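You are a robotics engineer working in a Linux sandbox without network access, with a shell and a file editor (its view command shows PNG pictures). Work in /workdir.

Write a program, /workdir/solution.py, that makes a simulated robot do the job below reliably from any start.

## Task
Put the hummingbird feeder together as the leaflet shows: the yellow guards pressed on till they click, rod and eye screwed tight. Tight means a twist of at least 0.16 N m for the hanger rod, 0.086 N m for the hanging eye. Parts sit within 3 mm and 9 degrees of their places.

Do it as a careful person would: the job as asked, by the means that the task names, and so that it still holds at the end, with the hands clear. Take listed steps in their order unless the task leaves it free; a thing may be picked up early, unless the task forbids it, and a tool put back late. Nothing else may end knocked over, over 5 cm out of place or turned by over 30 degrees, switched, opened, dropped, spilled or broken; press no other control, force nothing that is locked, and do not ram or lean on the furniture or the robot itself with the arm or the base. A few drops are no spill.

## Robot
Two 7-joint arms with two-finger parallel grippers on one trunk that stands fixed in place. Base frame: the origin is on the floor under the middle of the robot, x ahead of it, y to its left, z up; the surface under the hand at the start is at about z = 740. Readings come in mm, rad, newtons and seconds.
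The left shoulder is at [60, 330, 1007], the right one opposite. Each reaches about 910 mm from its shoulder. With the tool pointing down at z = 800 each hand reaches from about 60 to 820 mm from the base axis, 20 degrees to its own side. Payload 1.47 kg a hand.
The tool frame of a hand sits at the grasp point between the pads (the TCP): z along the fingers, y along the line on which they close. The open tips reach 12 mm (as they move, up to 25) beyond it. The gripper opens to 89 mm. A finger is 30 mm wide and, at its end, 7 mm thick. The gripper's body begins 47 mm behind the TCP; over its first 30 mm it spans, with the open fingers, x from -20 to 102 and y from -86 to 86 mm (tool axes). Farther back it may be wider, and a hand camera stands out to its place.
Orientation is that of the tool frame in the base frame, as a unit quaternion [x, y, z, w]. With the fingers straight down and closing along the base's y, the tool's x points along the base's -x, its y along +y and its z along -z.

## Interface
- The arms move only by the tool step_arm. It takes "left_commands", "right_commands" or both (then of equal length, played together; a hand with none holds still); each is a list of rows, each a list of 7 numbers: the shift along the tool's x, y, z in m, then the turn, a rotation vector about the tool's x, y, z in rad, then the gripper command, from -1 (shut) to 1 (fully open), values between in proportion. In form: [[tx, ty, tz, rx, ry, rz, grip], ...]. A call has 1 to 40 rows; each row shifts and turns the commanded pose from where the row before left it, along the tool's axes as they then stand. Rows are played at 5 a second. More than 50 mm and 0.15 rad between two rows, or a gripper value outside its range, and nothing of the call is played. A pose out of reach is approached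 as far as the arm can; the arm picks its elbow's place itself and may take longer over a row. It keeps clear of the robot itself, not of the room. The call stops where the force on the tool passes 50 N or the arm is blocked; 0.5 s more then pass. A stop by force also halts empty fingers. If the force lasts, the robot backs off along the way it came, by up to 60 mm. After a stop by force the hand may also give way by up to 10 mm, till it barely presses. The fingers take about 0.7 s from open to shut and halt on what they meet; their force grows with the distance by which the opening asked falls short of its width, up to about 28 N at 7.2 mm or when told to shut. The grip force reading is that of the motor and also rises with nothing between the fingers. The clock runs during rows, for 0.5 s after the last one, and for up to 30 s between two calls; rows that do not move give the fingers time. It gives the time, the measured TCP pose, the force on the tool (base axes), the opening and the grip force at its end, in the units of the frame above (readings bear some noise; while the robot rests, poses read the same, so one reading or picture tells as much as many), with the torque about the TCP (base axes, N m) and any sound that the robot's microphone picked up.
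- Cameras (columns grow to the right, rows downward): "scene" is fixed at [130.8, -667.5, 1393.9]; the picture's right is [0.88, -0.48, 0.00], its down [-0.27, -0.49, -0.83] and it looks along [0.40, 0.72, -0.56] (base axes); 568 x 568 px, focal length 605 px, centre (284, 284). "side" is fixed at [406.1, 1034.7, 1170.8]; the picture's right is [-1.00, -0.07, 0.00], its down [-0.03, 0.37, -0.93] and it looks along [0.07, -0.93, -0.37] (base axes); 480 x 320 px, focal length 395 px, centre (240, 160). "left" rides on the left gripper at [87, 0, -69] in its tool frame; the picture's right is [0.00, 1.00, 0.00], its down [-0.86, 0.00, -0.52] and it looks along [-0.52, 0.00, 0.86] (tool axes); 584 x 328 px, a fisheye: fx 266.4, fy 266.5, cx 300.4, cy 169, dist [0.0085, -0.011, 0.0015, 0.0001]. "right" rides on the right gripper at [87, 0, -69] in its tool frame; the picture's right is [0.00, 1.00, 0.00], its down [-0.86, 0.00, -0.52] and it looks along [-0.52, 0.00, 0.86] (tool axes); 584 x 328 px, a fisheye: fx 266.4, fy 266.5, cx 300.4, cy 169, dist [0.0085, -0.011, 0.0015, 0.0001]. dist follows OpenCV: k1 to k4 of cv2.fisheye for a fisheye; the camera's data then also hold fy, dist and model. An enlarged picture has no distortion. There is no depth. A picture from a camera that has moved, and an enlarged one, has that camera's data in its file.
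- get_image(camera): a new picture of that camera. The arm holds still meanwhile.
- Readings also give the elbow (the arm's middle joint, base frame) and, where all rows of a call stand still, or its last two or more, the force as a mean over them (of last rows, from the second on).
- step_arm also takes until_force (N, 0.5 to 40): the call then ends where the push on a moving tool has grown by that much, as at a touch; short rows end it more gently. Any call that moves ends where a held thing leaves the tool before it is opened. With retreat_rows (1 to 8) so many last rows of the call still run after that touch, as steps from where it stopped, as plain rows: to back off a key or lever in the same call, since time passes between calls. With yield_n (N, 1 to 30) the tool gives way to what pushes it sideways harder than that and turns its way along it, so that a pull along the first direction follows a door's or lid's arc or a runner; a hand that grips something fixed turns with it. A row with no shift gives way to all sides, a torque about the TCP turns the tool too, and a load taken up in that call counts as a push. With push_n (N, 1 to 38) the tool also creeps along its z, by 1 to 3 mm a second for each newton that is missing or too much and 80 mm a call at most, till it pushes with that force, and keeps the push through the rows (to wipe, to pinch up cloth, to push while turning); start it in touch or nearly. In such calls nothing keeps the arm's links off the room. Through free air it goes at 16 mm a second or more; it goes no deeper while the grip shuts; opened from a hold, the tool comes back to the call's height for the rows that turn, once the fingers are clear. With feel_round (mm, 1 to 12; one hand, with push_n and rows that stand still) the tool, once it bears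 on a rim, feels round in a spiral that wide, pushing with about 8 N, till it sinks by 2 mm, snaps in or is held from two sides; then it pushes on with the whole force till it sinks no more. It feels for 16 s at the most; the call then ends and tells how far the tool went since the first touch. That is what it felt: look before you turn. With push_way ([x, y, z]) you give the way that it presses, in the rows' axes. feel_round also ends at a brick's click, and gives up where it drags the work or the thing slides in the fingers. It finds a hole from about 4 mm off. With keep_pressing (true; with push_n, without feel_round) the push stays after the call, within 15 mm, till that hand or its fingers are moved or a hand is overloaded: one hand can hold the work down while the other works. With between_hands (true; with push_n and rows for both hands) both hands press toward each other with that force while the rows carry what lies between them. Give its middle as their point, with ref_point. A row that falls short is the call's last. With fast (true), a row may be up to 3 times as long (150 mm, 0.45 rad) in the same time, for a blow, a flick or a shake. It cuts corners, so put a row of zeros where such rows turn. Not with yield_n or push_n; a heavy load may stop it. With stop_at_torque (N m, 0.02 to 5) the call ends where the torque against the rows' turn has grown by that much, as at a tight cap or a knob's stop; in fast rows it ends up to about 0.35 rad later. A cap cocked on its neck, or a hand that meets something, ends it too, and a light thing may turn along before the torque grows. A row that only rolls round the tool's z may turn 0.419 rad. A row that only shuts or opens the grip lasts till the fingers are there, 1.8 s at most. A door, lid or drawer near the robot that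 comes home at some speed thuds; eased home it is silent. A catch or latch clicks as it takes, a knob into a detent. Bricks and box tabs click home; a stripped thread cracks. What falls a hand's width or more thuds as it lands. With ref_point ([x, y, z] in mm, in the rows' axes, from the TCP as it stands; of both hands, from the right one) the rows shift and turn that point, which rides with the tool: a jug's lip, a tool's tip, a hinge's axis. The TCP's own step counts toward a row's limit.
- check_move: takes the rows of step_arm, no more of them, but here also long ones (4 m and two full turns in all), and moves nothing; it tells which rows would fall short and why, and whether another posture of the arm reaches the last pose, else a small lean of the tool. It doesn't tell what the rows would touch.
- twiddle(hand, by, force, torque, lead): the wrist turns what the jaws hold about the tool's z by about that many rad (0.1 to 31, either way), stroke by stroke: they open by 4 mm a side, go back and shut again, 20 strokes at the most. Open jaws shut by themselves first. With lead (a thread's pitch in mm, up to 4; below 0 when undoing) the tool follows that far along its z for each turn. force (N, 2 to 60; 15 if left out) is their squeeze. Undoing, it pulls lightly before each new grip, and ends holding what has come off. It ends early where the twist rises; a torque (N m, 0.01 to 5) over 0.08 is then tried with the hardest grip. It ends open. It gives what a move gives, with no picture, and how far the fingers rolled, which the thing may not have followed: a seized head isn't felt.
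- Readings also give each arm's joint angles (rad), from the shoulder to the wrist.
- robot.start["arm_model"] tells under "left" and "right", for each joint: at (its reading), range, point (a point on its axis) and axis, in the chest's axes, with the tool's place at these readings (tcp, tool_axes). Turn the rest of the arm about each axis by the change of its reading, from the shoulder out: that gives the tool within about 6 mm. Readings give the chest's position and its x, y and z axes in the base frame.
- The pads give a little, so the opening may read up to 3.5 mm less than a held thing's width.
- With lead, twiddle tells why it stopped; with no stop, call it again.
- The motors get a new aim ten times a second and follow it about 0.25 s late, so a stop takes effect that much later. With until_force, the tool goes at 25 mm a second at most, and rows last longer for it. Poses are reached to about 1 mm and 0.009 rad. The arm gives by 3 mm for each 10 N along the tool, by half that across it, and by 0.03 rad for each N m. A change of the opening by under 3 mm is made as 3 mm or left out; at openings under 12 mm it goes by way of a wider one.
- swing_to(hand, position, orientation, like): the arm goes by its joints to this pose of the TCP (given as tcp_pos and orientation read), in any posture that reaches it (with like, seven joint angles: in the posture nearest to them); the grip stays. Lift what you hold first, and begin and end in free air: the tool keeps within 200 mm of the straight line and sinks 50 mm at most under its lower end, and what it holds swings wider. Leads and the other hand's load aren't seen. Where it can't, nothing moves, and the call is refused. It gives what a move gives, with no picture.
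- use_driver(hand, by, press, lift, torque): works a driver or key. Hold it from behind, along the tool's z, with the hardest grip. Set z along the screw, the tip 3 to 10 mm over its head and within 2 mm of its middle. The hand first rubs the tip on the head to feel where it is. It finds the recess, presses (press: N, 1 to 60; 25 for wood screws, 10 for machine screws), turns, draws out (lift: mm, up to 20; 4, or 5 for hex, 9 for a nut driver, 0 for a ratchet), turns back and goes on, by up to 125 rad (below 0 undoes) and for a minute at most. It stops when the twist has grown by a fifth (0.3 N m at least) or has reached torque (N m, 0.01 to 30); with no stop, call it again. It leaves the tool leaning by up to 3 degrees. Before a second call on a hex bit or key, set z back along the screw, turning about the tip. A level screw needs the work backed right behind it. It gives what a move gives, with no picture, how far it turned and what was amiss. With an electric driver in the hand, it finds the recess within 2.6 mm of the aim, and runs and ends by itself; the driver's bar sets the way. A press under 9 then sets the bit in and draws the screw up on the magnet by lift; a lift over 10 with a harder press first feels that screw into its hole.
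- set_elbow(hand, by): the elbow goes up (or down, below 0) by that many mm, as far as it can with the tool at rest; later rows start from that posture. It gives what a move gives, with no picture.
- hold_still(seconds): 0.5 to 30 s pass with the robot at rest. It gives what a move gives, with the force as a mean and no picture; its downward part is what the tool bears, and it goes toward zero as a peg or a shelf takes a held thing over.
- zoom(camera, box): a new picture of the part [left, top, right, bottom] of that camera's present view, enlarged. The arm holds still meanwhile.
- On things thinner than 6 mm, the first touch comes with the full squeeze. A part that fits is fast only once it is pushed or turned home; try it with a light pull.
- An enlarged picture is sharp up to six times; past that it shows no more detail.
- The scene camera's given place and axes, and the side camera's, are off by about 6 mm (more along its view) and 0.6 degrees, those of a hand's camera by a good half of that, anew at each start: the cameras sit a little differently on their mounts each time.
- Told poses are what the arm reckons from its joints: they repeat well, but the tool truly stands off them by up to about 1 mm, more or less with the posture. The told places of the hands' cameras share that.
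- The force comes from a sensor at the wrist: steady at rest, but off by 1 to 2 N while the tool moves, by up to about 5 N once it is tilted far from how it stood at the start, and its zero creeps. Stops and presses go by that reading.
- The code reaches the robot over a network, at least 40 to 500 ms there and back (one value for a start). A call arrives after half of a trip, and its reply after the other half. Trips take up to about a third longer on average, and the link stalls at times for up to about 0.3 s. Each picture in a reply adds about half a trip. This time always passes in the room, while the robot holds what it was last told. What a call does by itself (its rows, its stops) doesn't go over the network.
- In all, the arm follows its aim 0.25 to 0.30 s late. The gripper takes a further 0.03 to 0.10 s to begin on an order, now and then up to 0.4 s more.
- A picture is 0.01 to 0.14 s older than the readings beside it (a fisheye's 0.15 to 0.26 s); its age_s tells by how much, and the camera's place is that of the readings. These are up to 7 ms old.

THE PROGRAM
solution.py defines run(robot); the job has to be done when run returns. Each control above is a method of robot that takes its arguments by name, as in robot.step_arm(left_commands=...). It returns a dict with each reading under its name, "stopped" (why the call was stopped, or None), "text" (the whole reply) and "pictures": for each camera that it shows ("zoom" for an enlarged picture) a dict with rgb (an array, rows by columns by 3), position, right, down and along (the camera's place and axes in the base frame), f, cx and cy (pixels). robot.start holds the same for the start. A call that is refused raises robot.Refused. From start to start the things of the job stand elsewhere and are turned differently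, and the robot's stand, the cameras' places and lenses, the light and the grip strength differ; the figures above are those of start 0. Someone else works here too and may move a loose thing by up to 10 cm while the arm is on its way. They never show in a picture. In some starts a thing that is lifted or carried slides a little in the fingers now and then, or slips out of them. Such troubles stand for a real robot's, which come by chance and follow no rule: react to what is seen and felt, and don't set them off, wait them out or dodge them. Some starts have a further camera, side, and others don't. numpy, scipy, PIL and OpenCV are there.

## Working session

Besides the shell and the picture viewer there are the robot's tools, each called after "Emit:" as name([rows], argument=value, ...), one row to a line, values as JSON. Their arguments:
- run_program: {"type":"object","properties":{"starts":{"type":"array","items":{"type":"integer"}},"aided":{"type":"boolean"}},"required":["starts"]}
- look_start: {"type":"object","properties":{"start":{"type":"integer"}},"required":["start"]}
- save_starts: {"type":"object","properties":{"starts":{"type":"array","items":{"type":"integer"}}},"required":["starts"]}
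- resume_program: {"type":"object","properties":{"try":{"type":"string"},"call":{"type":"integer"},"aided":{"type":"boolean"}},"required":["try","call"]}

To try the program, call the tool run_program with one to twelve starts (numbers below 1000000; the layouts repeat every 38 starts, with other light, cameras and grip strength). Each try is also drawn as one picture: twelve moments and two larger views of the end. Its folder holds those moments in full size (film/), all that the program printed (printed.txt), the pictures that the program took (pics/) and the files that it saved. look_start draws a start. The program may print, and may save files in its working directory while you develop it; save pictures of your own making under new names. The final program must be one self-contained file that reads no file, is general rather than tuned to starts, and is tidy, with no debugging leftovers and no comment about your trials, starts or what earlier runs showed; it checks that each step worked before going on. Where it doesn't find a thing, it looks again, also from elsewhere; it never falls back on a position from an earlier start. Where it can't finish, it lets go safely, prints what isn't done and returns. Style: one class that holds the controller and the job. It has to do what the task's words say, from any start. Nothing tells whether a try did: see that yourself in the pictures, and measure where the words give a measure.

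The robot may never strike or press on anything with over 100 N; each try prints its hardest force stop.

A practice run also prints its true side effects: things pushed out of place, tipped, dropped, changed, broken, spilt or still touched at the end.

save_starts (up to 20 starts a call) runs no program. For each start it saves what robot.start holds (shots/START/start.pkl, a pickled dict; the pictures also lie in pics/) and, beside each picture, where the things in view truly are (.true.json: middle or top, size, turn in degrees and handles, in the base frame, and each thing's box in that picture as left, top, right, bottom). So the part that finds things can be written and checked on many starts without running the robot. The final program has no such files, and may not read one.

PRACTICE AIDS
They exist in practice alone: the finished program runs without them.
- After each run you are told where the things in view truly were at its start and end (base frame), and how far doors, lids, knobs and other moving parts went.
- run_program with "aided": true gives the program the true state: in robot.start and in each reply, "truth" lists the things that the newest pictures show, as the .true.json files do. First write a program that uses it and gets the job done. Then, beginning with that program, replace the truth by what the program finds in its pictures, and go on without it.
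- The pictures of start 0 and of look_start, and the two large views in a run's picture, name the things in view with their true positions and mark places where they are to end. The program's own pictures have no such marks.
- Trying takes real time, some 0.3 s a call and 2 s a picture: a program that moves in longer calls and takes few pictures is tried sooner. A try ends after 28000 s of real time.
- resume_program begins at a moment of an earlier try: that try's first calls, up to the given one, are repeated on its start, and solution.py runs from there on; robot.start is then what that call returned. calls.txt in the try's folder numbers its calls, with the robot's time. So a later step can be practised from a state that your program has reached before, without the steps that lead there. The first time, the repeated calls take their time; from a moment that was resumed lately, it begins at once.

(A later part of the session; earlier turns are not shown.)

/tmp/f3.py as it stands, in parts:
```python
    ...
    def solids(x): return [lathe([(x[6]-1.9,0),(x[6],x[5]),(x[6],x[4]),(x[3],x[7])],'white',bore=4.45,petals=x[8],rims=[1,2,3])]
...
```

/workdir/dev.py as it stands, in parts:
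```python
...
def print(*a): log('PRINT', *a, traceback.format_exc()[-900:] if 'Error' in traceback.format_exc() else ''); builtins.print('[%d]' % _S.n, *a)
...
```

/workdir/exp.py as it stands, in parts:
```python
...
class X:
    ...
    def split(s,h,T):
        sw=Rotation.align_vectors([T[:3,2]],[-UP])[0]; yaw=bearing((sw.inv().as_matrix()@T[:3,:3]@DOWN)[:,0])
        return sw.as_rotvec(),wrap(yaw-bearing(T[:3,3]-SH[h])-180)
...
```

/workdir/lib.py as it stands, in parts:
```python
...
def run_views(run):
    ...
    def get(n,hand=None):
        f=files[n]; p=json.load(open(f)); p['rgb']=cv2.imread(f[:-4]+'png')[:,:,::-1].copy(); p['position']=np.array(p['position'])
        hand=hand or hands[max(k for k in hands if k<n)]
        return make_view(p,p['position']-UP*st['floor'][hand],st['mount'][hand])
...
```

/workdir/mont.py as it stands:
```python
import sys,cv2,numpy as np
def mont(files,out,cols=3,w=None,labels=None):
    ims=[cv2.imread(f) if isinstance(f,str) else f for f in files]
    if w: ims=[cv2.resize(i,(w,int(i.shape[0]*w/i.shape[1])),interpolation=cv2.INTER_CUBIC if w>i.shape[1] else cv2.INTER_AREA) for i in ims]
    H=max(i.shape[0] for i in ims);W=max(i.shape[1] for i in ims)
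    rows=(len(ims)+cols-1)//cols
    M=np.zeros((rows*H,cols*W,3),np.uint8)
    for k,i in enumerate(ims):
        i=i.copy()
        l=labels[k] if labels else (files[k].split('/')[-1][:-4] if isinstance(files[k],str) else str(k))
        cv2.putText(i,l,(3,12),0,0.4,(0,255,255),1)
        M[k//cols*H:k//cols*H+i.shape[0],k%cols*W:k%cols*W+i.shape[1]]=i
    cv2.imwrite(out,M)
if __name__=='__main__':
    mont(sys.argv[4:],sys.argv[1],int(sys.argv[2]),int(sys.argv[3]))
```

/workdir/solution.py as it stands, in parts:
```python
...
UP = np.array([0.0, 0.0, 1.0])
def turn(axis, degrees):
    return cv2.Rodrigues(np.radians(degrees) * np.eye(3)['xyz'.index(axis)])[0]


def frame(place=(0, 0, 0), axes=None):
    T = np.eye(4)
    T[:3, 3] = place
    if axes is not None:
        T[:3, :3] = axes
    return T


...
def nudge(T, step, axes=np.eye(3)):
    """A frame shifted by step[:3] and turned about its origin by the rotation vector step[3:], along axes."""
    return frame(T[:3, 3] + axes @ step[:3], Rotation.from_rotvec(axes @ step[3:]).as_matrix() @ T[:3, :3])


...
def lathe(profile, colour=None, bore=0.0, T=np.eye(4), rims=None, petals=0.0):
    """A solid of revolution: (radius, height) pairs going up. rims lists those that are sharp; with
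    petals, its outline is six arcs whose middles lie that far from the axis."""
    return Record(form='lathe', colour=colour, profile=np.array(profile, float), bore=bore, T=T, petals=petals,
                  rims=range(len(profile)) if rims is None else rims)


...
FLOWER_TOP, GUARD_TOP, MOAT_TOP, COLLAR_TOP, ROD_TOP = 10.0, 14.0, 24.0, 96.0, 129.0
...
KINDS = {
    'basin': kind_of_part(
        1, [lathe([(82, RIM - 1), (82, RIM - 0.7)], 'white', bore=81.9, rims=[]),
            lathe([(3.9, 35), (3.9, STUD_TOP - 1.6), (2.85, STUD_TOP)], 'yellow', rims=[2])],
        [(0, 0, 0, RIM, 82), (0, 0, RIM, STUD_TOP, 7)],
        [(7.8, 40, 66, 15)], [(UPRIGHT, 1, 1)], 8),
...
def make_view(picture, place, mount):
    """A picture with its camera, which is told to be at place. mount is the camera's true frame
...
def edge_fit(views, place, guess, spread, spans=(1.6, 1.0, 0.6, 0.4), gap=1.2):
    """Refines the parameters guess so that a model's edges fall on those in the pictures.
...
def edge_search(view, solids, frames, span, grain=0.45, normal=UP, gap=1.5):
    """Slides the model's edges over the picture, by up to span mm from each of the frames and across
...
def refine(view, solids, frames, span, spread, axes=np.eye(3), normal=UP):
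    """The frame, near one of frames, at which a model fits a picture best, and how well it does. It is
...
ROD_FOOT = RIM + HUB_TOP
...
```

View /workdir/v/eyes032.png

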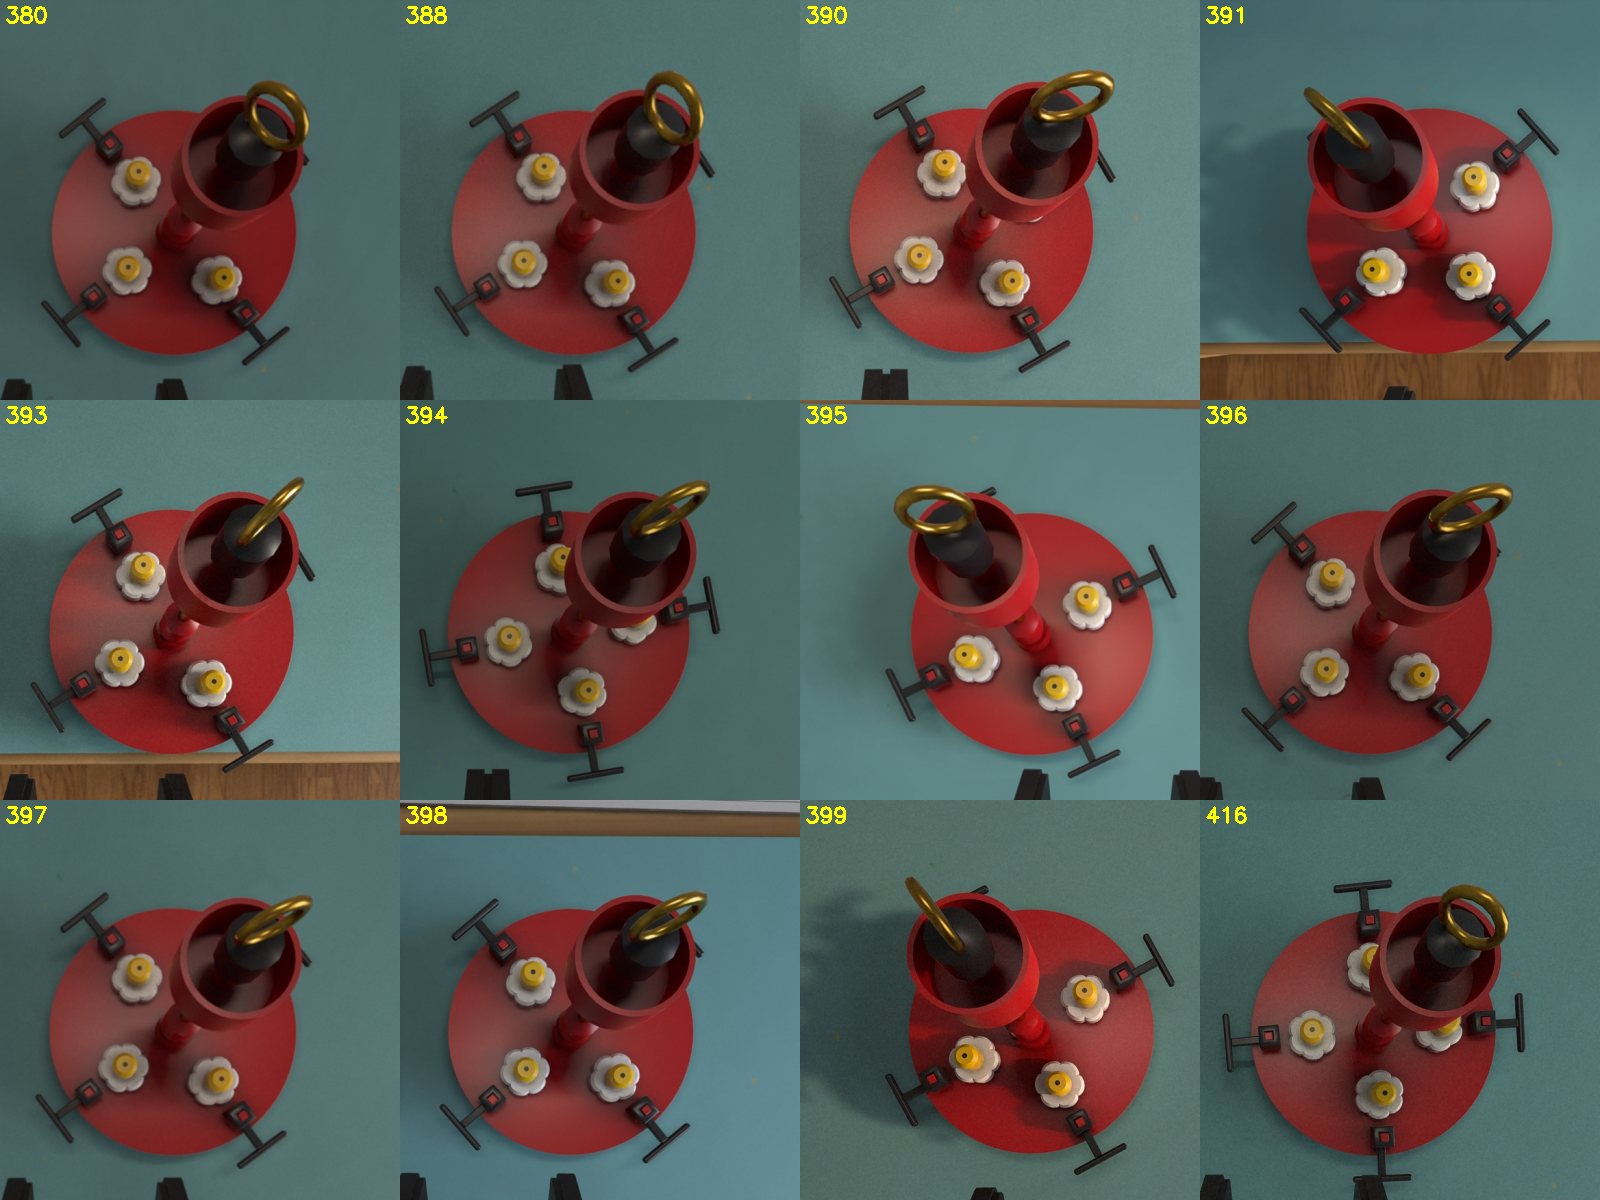

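```bash
cd /workdir; cat > /tmp/eyeh.py <<'EOF'
from lib import *
END={380:(554,4),388:(527,26),390:(554,1),391:(536,-33),393:(544,5),394:(552,13),395:(575,-3),396:(545,13),397:(544,8),398:(556,16),399:(579,-4),416:(556,28)}
Z=ROD_FOOT+COLLAR_TOP
for s,(x,y) in END.items():
    js=sorted(glob.glob(f'runs/032_start{s}/pics/*_zoom.json'),key=lambda f:int(os.path.basename(f).split('_')[0]))
    for f in js[::-1]:
        p=json.load(open(f))
        if p['position'][2]>1050: break
    p['rgb']=cv2.imread(f[:-4]+'png')[:,:,::-1].copy(); p['position']=np.array(p['position'])
    v=make_view(p,p['position']-UP*746,None)
    rim=[lathe([(25,MOAT_TOP-.1),(25,MOAT_TOP)],'red',bore=22.4)]
    M,sm=refine(v,rim,[frame([x,y,Z])],12,(2,2,.05,1e-5,1e-5,1e-5))
    # let the distance follow from the rim's size
    st,sm=edge_fit([v],lambda q,seen:(rim,nudge(M,q),seen.T),np.zeros(6),(4,4,8,1e-5,1e-5,1e-5)); M=nudge(M,st)
    ringonly=KINDS['eye'].solids[2:]
    best=[]
    for dz in np.arange(-2,9,1.):
        for yaw in range(0,180,10):
            T=frame(M[:3,3]+UP*(MOAT_TOP+dz),turn('z',yaw))
            best.append((edge_search(v,ringonly,[T],0.5)[0][0],T))
    out=[]
    for sc,T in sorted(best,key=lambda b:-b[0])[:5]:
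        st,sh=edge_fit([v],lambda q,seen:(ringonly,nudge(T,q),seen.T),np.zeros(6),(.02,.02,3,1e-5,1e-5,.2)); out.append((sh,nudge(T,st)[2,3]-M[2,3]-MOAT_TOP))
    sh,gap=max(out)
    print(s,'moat fit %.2f'%sm,'eye above its seat %.1f mm (fit %.2f)'%(gap,sh))
EOF
PYTHONPATH=$PYTHONPATH:/workdir python3 /tmp/eyeh.py
python3 - <<'EOF'
import numpy as np
# end truth of run 032: cover (x,y,yaw), basin, moat, rod, flowers, perches, guards
D={380:((553,4,129),(554,4),(553,4),(554,4),[(582,-32,-50),(589,34,11),(523,40,-51),(517,-26,-109)],[(610,-67,-53),(496,75,130),(623,62,39),(482,-53,-141)],[(523,41),(589,34),(516,-25),(583,-32)]),
388:((527,26,33),(527,26),(527,26),(527,26),[(502,66,123),(552,-13,-57),(487,1,63),(566,51,-177)],[(603,76,33),(576,-50,-57),(478,103,123),(450,-22,-147)],[(487,1),(501,66),(552,-13),(566,51)]),
390:((553,2,120),(554,1),(554,1),(554,1),[(513,-21,-61),(593,25,-60),(576,-39,120),(530,42,180)],[(508,81,120),(474,-43,-150),(632,47,30),(599,-77,-60)],[(512,-22),(594,25),(530,43),(576,-39)]),
391:((535,-33,-48),(536,-33),(535,-33),(536,-33),[(570,-2,132),(501,-64,-48),(504,1,12),(566,-67,-108)],[(474,34,132),(596,-101,-49),(467,-93,-139),(603,28,41)],[(567,-68),(500,-64),(504,2),(570,-1)]),
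393:((544,5,121),(544,5),(544,5),(544,5),[(584,29,61),(519,45,121),(568,-35,-119),(504,-19,121)],[(622,52,31),(466,-41,-149),(590,-73,-59),(497,83,122)],[(520,46),(504,-19),(568,-35),(584,29)]),
394:((552,14,101),(552,13),(551,13),(552,13),[(506,6,-19),(543,61,161),(560,-31,-80),(598,23,99)],[(641,31,9),(463,-2,-170),(535,103,100),(569,-75,-79)],[(506,5),(598,23),(543,60),(561,-32)]),
395:((574,-4,116),(575,-3),(575,-4),(575,-3),[(616,17,-66),(533,-24,176),(595,-46,116),(554,38,59)],[(535,78,116),(614,-86,-64),(493,-44,-154),(656,36,26)],[(554,38),(532,-24),(617,17),(595,-46)]),
396:((544,12,41),(545,13),(545,13),(545,13),[(513,48,-169),(575,-22,12),(509,-18,-109),(579,43,-48)],[(604,-56,-48),(484,80,133),(612,73,41),(476,-48,-137)],[(579,43),(509,-18),(513,48),(575,-23)]),
397:((544,8,36),(544,8),(544,8),(544,8),[(581,36,-174),(516,46,-174),(507,-19,-53),(572,-29,-174)],[(617,63,38),(471,-45,-144),(490,82,126),(598,-65,-52)],[(516,46),(572,-29),(582,36),(506,-19)]),
398:((555,16,-139),(556,16),(556,16),(556,16),[(521,-15,73),(586,-19,71),(590,47,131),(525,51,-49)],[(487,-43,-140),(496,85,131),(624,76,41),(616,-52,-48)],[(587,-19),(520,-15),(524,52),(591,47)]),
399:((579,-4,119),(579,-4),(580,-4),(579,-4),[(556,36,118),(619,18,-60),(601,-45,-122),(538,-26,-122)],[(499,-47,-152),(659,39,28),(622,-84,-61),(535,75,119)],[(620,18),(556,37),(537,-27),(601,-46)]),
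416:((555,29,4),(556,28),(556,28),(556,28),[(559,-17,-26),(553,76,-86),(602,32,34),(509,26,148)],[(465,24,-177),(646,36,6),(562,-61,-87),(549,120,95)],[(552,76),(602,32),(559,-18),(509,26)])}
w=lambda a,p:abs((a+p/2)%p-p/2)
for s,(c,b,m,r,F,P,G) in D.items():
    a=np.radians(c[2]+np.arange(4)*90); u=np.c_[np.cos(a),np.sin(a)]; C=np.array(c[:2])
    d=lambda X,R:max(np.linalg.norm(C+R*u-x[:2],axis=1).min() for x in map(np.array,X))
    print(s,'axis %.1f flower %.1f guard %.1f perch %.1f mm | perch %.0f flower %.0f deg'%(max(np.hypot(*(C-q)) for q in (b,m,r)),d(F,47),d(G,47),d(P,91),max(w(p[2]-c[2],90) for p in P),min(max(w(f[2]-c[2]-o,60) for f in F) for o in (0,90))))
EOF
grep -n "#" solution.py | grep -iv "^\S*# ---" | cut -c1-170
```

```text
380 moat fit 0.89 eye above its seat 0.6 mm (fit 0.41)
388 moat fit 0.86 eye above its seat 0.6 mm (fit 0.69)
390 moat fit 0.87 eye above its seat 0.6 mm (fit 0.76)
391 moat fit 0.94 eye above its seat 1.7 mm (fit 0.64)
393 moat fit 0.93 eye above its seat 1.7 mm (fit 0.39)
394 moat fit 0.90 eye above its seat 2.2 mm (fit 0.58)
395 moat fit 0.90 eye above its seat 0.2 mm (fit 0.56)
396 moat fit 0.94 eye above its seat 0.2 mm (fit 0.72)
397 moat fit 0.37 eye above its seat -1.7 mm (fit 0.63)
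398 moat fit 0.38 eye above its seat -1.9 mm (fit 0.62)
399 moat fit 0.95 eye above its seat -0.3 mm (fit 0.71)
416 moat fit 0.91 eye above its seat 0.2 mm (fit 0.65)
380 axis 1.0 flower 0.8 guard 0.7 perch 1.0 mm | perch 2 flower 2 deg
388 axis 0.0 flower 0.8 guard 0.8 perch 1.7 mm | perch 0 flower 0 deg
390 axis 1.4 flower 0.9 guard 0.6 perch 0.5 mm | perch 0 flower 1 deg
391 axis 1.0 flower 1.0 guard 0.6 perch 1.0 mm | perch 1 flower 0 deg
393 axis 0.0 flower 0.8 guard 0.7 perch 0.9 mm | perch 1 flower 0 deg
394 axis 1.4 flower 1.5 guard 0.1 perch 1.4 mm | perch 2 flower 2 deg
395 axis 1.4 flower 1.4 guard 0.9 perch 0.9 mm | perch 0 flower 3 deg
396 axis 1.4 flower 1.5 guard 1.0 perch 1.5 mm | perch 2 flower 1 deg
397 axis 0.0 flower 1.2 guard 1.1 perch 1.6 mm | perch 2 flower 1 deg
398 axis 1.0 flower 1.5 guard 1.3 perch 1.5 mm | perch 1 flower 2 deg
399 axis 1.0 flower 1.4 guard 1.2 perch 1.2 mm | perch 1 flower 1 deg
416 axis 1.4 flower 1.3 guard 0.9 perch 1.6 mm | perch 2 flower 6 deg
196:        if solid.form == 'lathe':       # the samples above can pass through a thin plate
218:# Each part's frame lies in the middle of its underside, z up its hole; a perch's arm runs along x,
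219:# and the eye's ring faces along y. Lengths are in mm.
221:PORT_RADIUS, POST_RADIUS = 47.0, 78.0       # where the cover's round and square pegs stand
538:    weight = 0.3 if kind == 'flower' else 1.0       # a flower's shaded side doesn't look white
547:    if view.rough:      # the camera may stand nearer or farther than told
601:SENSOR = np.array([0.0, 0.0, -148.0])       # the force sensor's place in the tool's frame
602:ROLL_RANGE = 150.0          # degrees that the hand may turn either way from facing away from its shoulder
603:EASY_POSTURE = [0.0, 0.2, 0.0, 1.5, 0.0, 1.3, 0.0]      # joint angles with the elbow up
739:HOVER = 70.0                # height above a grip from which the hand looks at it
740:MARGIN = 12.0               # gap kept on the way
741:LEAFLET_SLOPE = 0.36        # the leaflet leans back from the mat's far edge by this much for each mm of height
746:STATIONS = ((560, 230), (470, 110), (680, 150), (470, 400), (660, 420))      # camera places on a hand's side
750:# Where each kind of part belongs within the feeder, and the height of the peg's top that it goes over.
760:# How far from the feeder's axis a loose part has to lie for a hand to get at it.
762:# The screwed parts: the twist that is tight and the one to aim at (N m), the thread's pitch, and the
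763:# width and height of the grip that turns them down.
768:STROKES = 13                # at most, to turn a part down its thread
769:SEATED_TWIST = 0.06         # N m; a part that takes this much has come to its seat
770:STROKE_START, STROKE_END = 135.0, -125.0        # the hand's roll, in degrees
771:LAST_TURN = 40.0            # degrees that one grip may turn to make a part tight
794:        self.troubles = (Setback, robot.Refused, ValueError, cv2.error)     # the last two from a baffling picture
807:        self.mat = None         # the mat's middle, axes and half sizes
808:        self.site = None        # where the feeder is to be built
809:        self.feeder = None      # the frame of the basin on its site, turned as the cover is
810:        self.parts = []         # those at rest; seat is a mounted part's frame within the feeder
811:        self.strays = []        # places of patches of colour that weren't recognised
812:        self.tried = []         # the tool's poses for the grips of the present step
813:        self.idle = None        # what the turning hand's sensor read while it was free
818:    # ------------------------------------------------------------ moving
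997:    # ------------------------------------------------------------ looking
1094:        if quality > 0.3 and lean(T) > 150:     # an underside's edges fit the top too, so try that on the very spot
1192:                if part.kind in THREADS and not part.down:      # it stands at an unknown height on its thread
1244:    # ------------------------------------------------------------ getting ready
1309:    # ------------------------------------------------------------ planning
1404:        rolls = range(-135, 136, 90 if part.kind == 'perch' else 45)     # a perch can then be gripped either way
1433:    # ------------------------------------------------------------ handling
1502:        if part.T[:3, 2] @ axis < -0.9:     # top and underside can look much alike
1557:            if kind in ('rod', 'moat', 'eye'):      # it may have stayed on the feeder, which is checked next
1601:                if kind == 'cover':     # once in the hand, it hides most of the basin
1645:    # ------------------------------------------------------------ the steps
1668:            if not part.fast:       # a setback came between
1743:        for extra in (0, 60, 120):      # the eye's ring may have turned unseen
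1820:        plans, choices = [], [grip for grip in self.grips_on(rod, [-30])      # the wrist has to pass the rod's top
1888:    # ------------------------------------------------------------ the whole
1906:        else:       # the bare basin is looked for like any loose part
```

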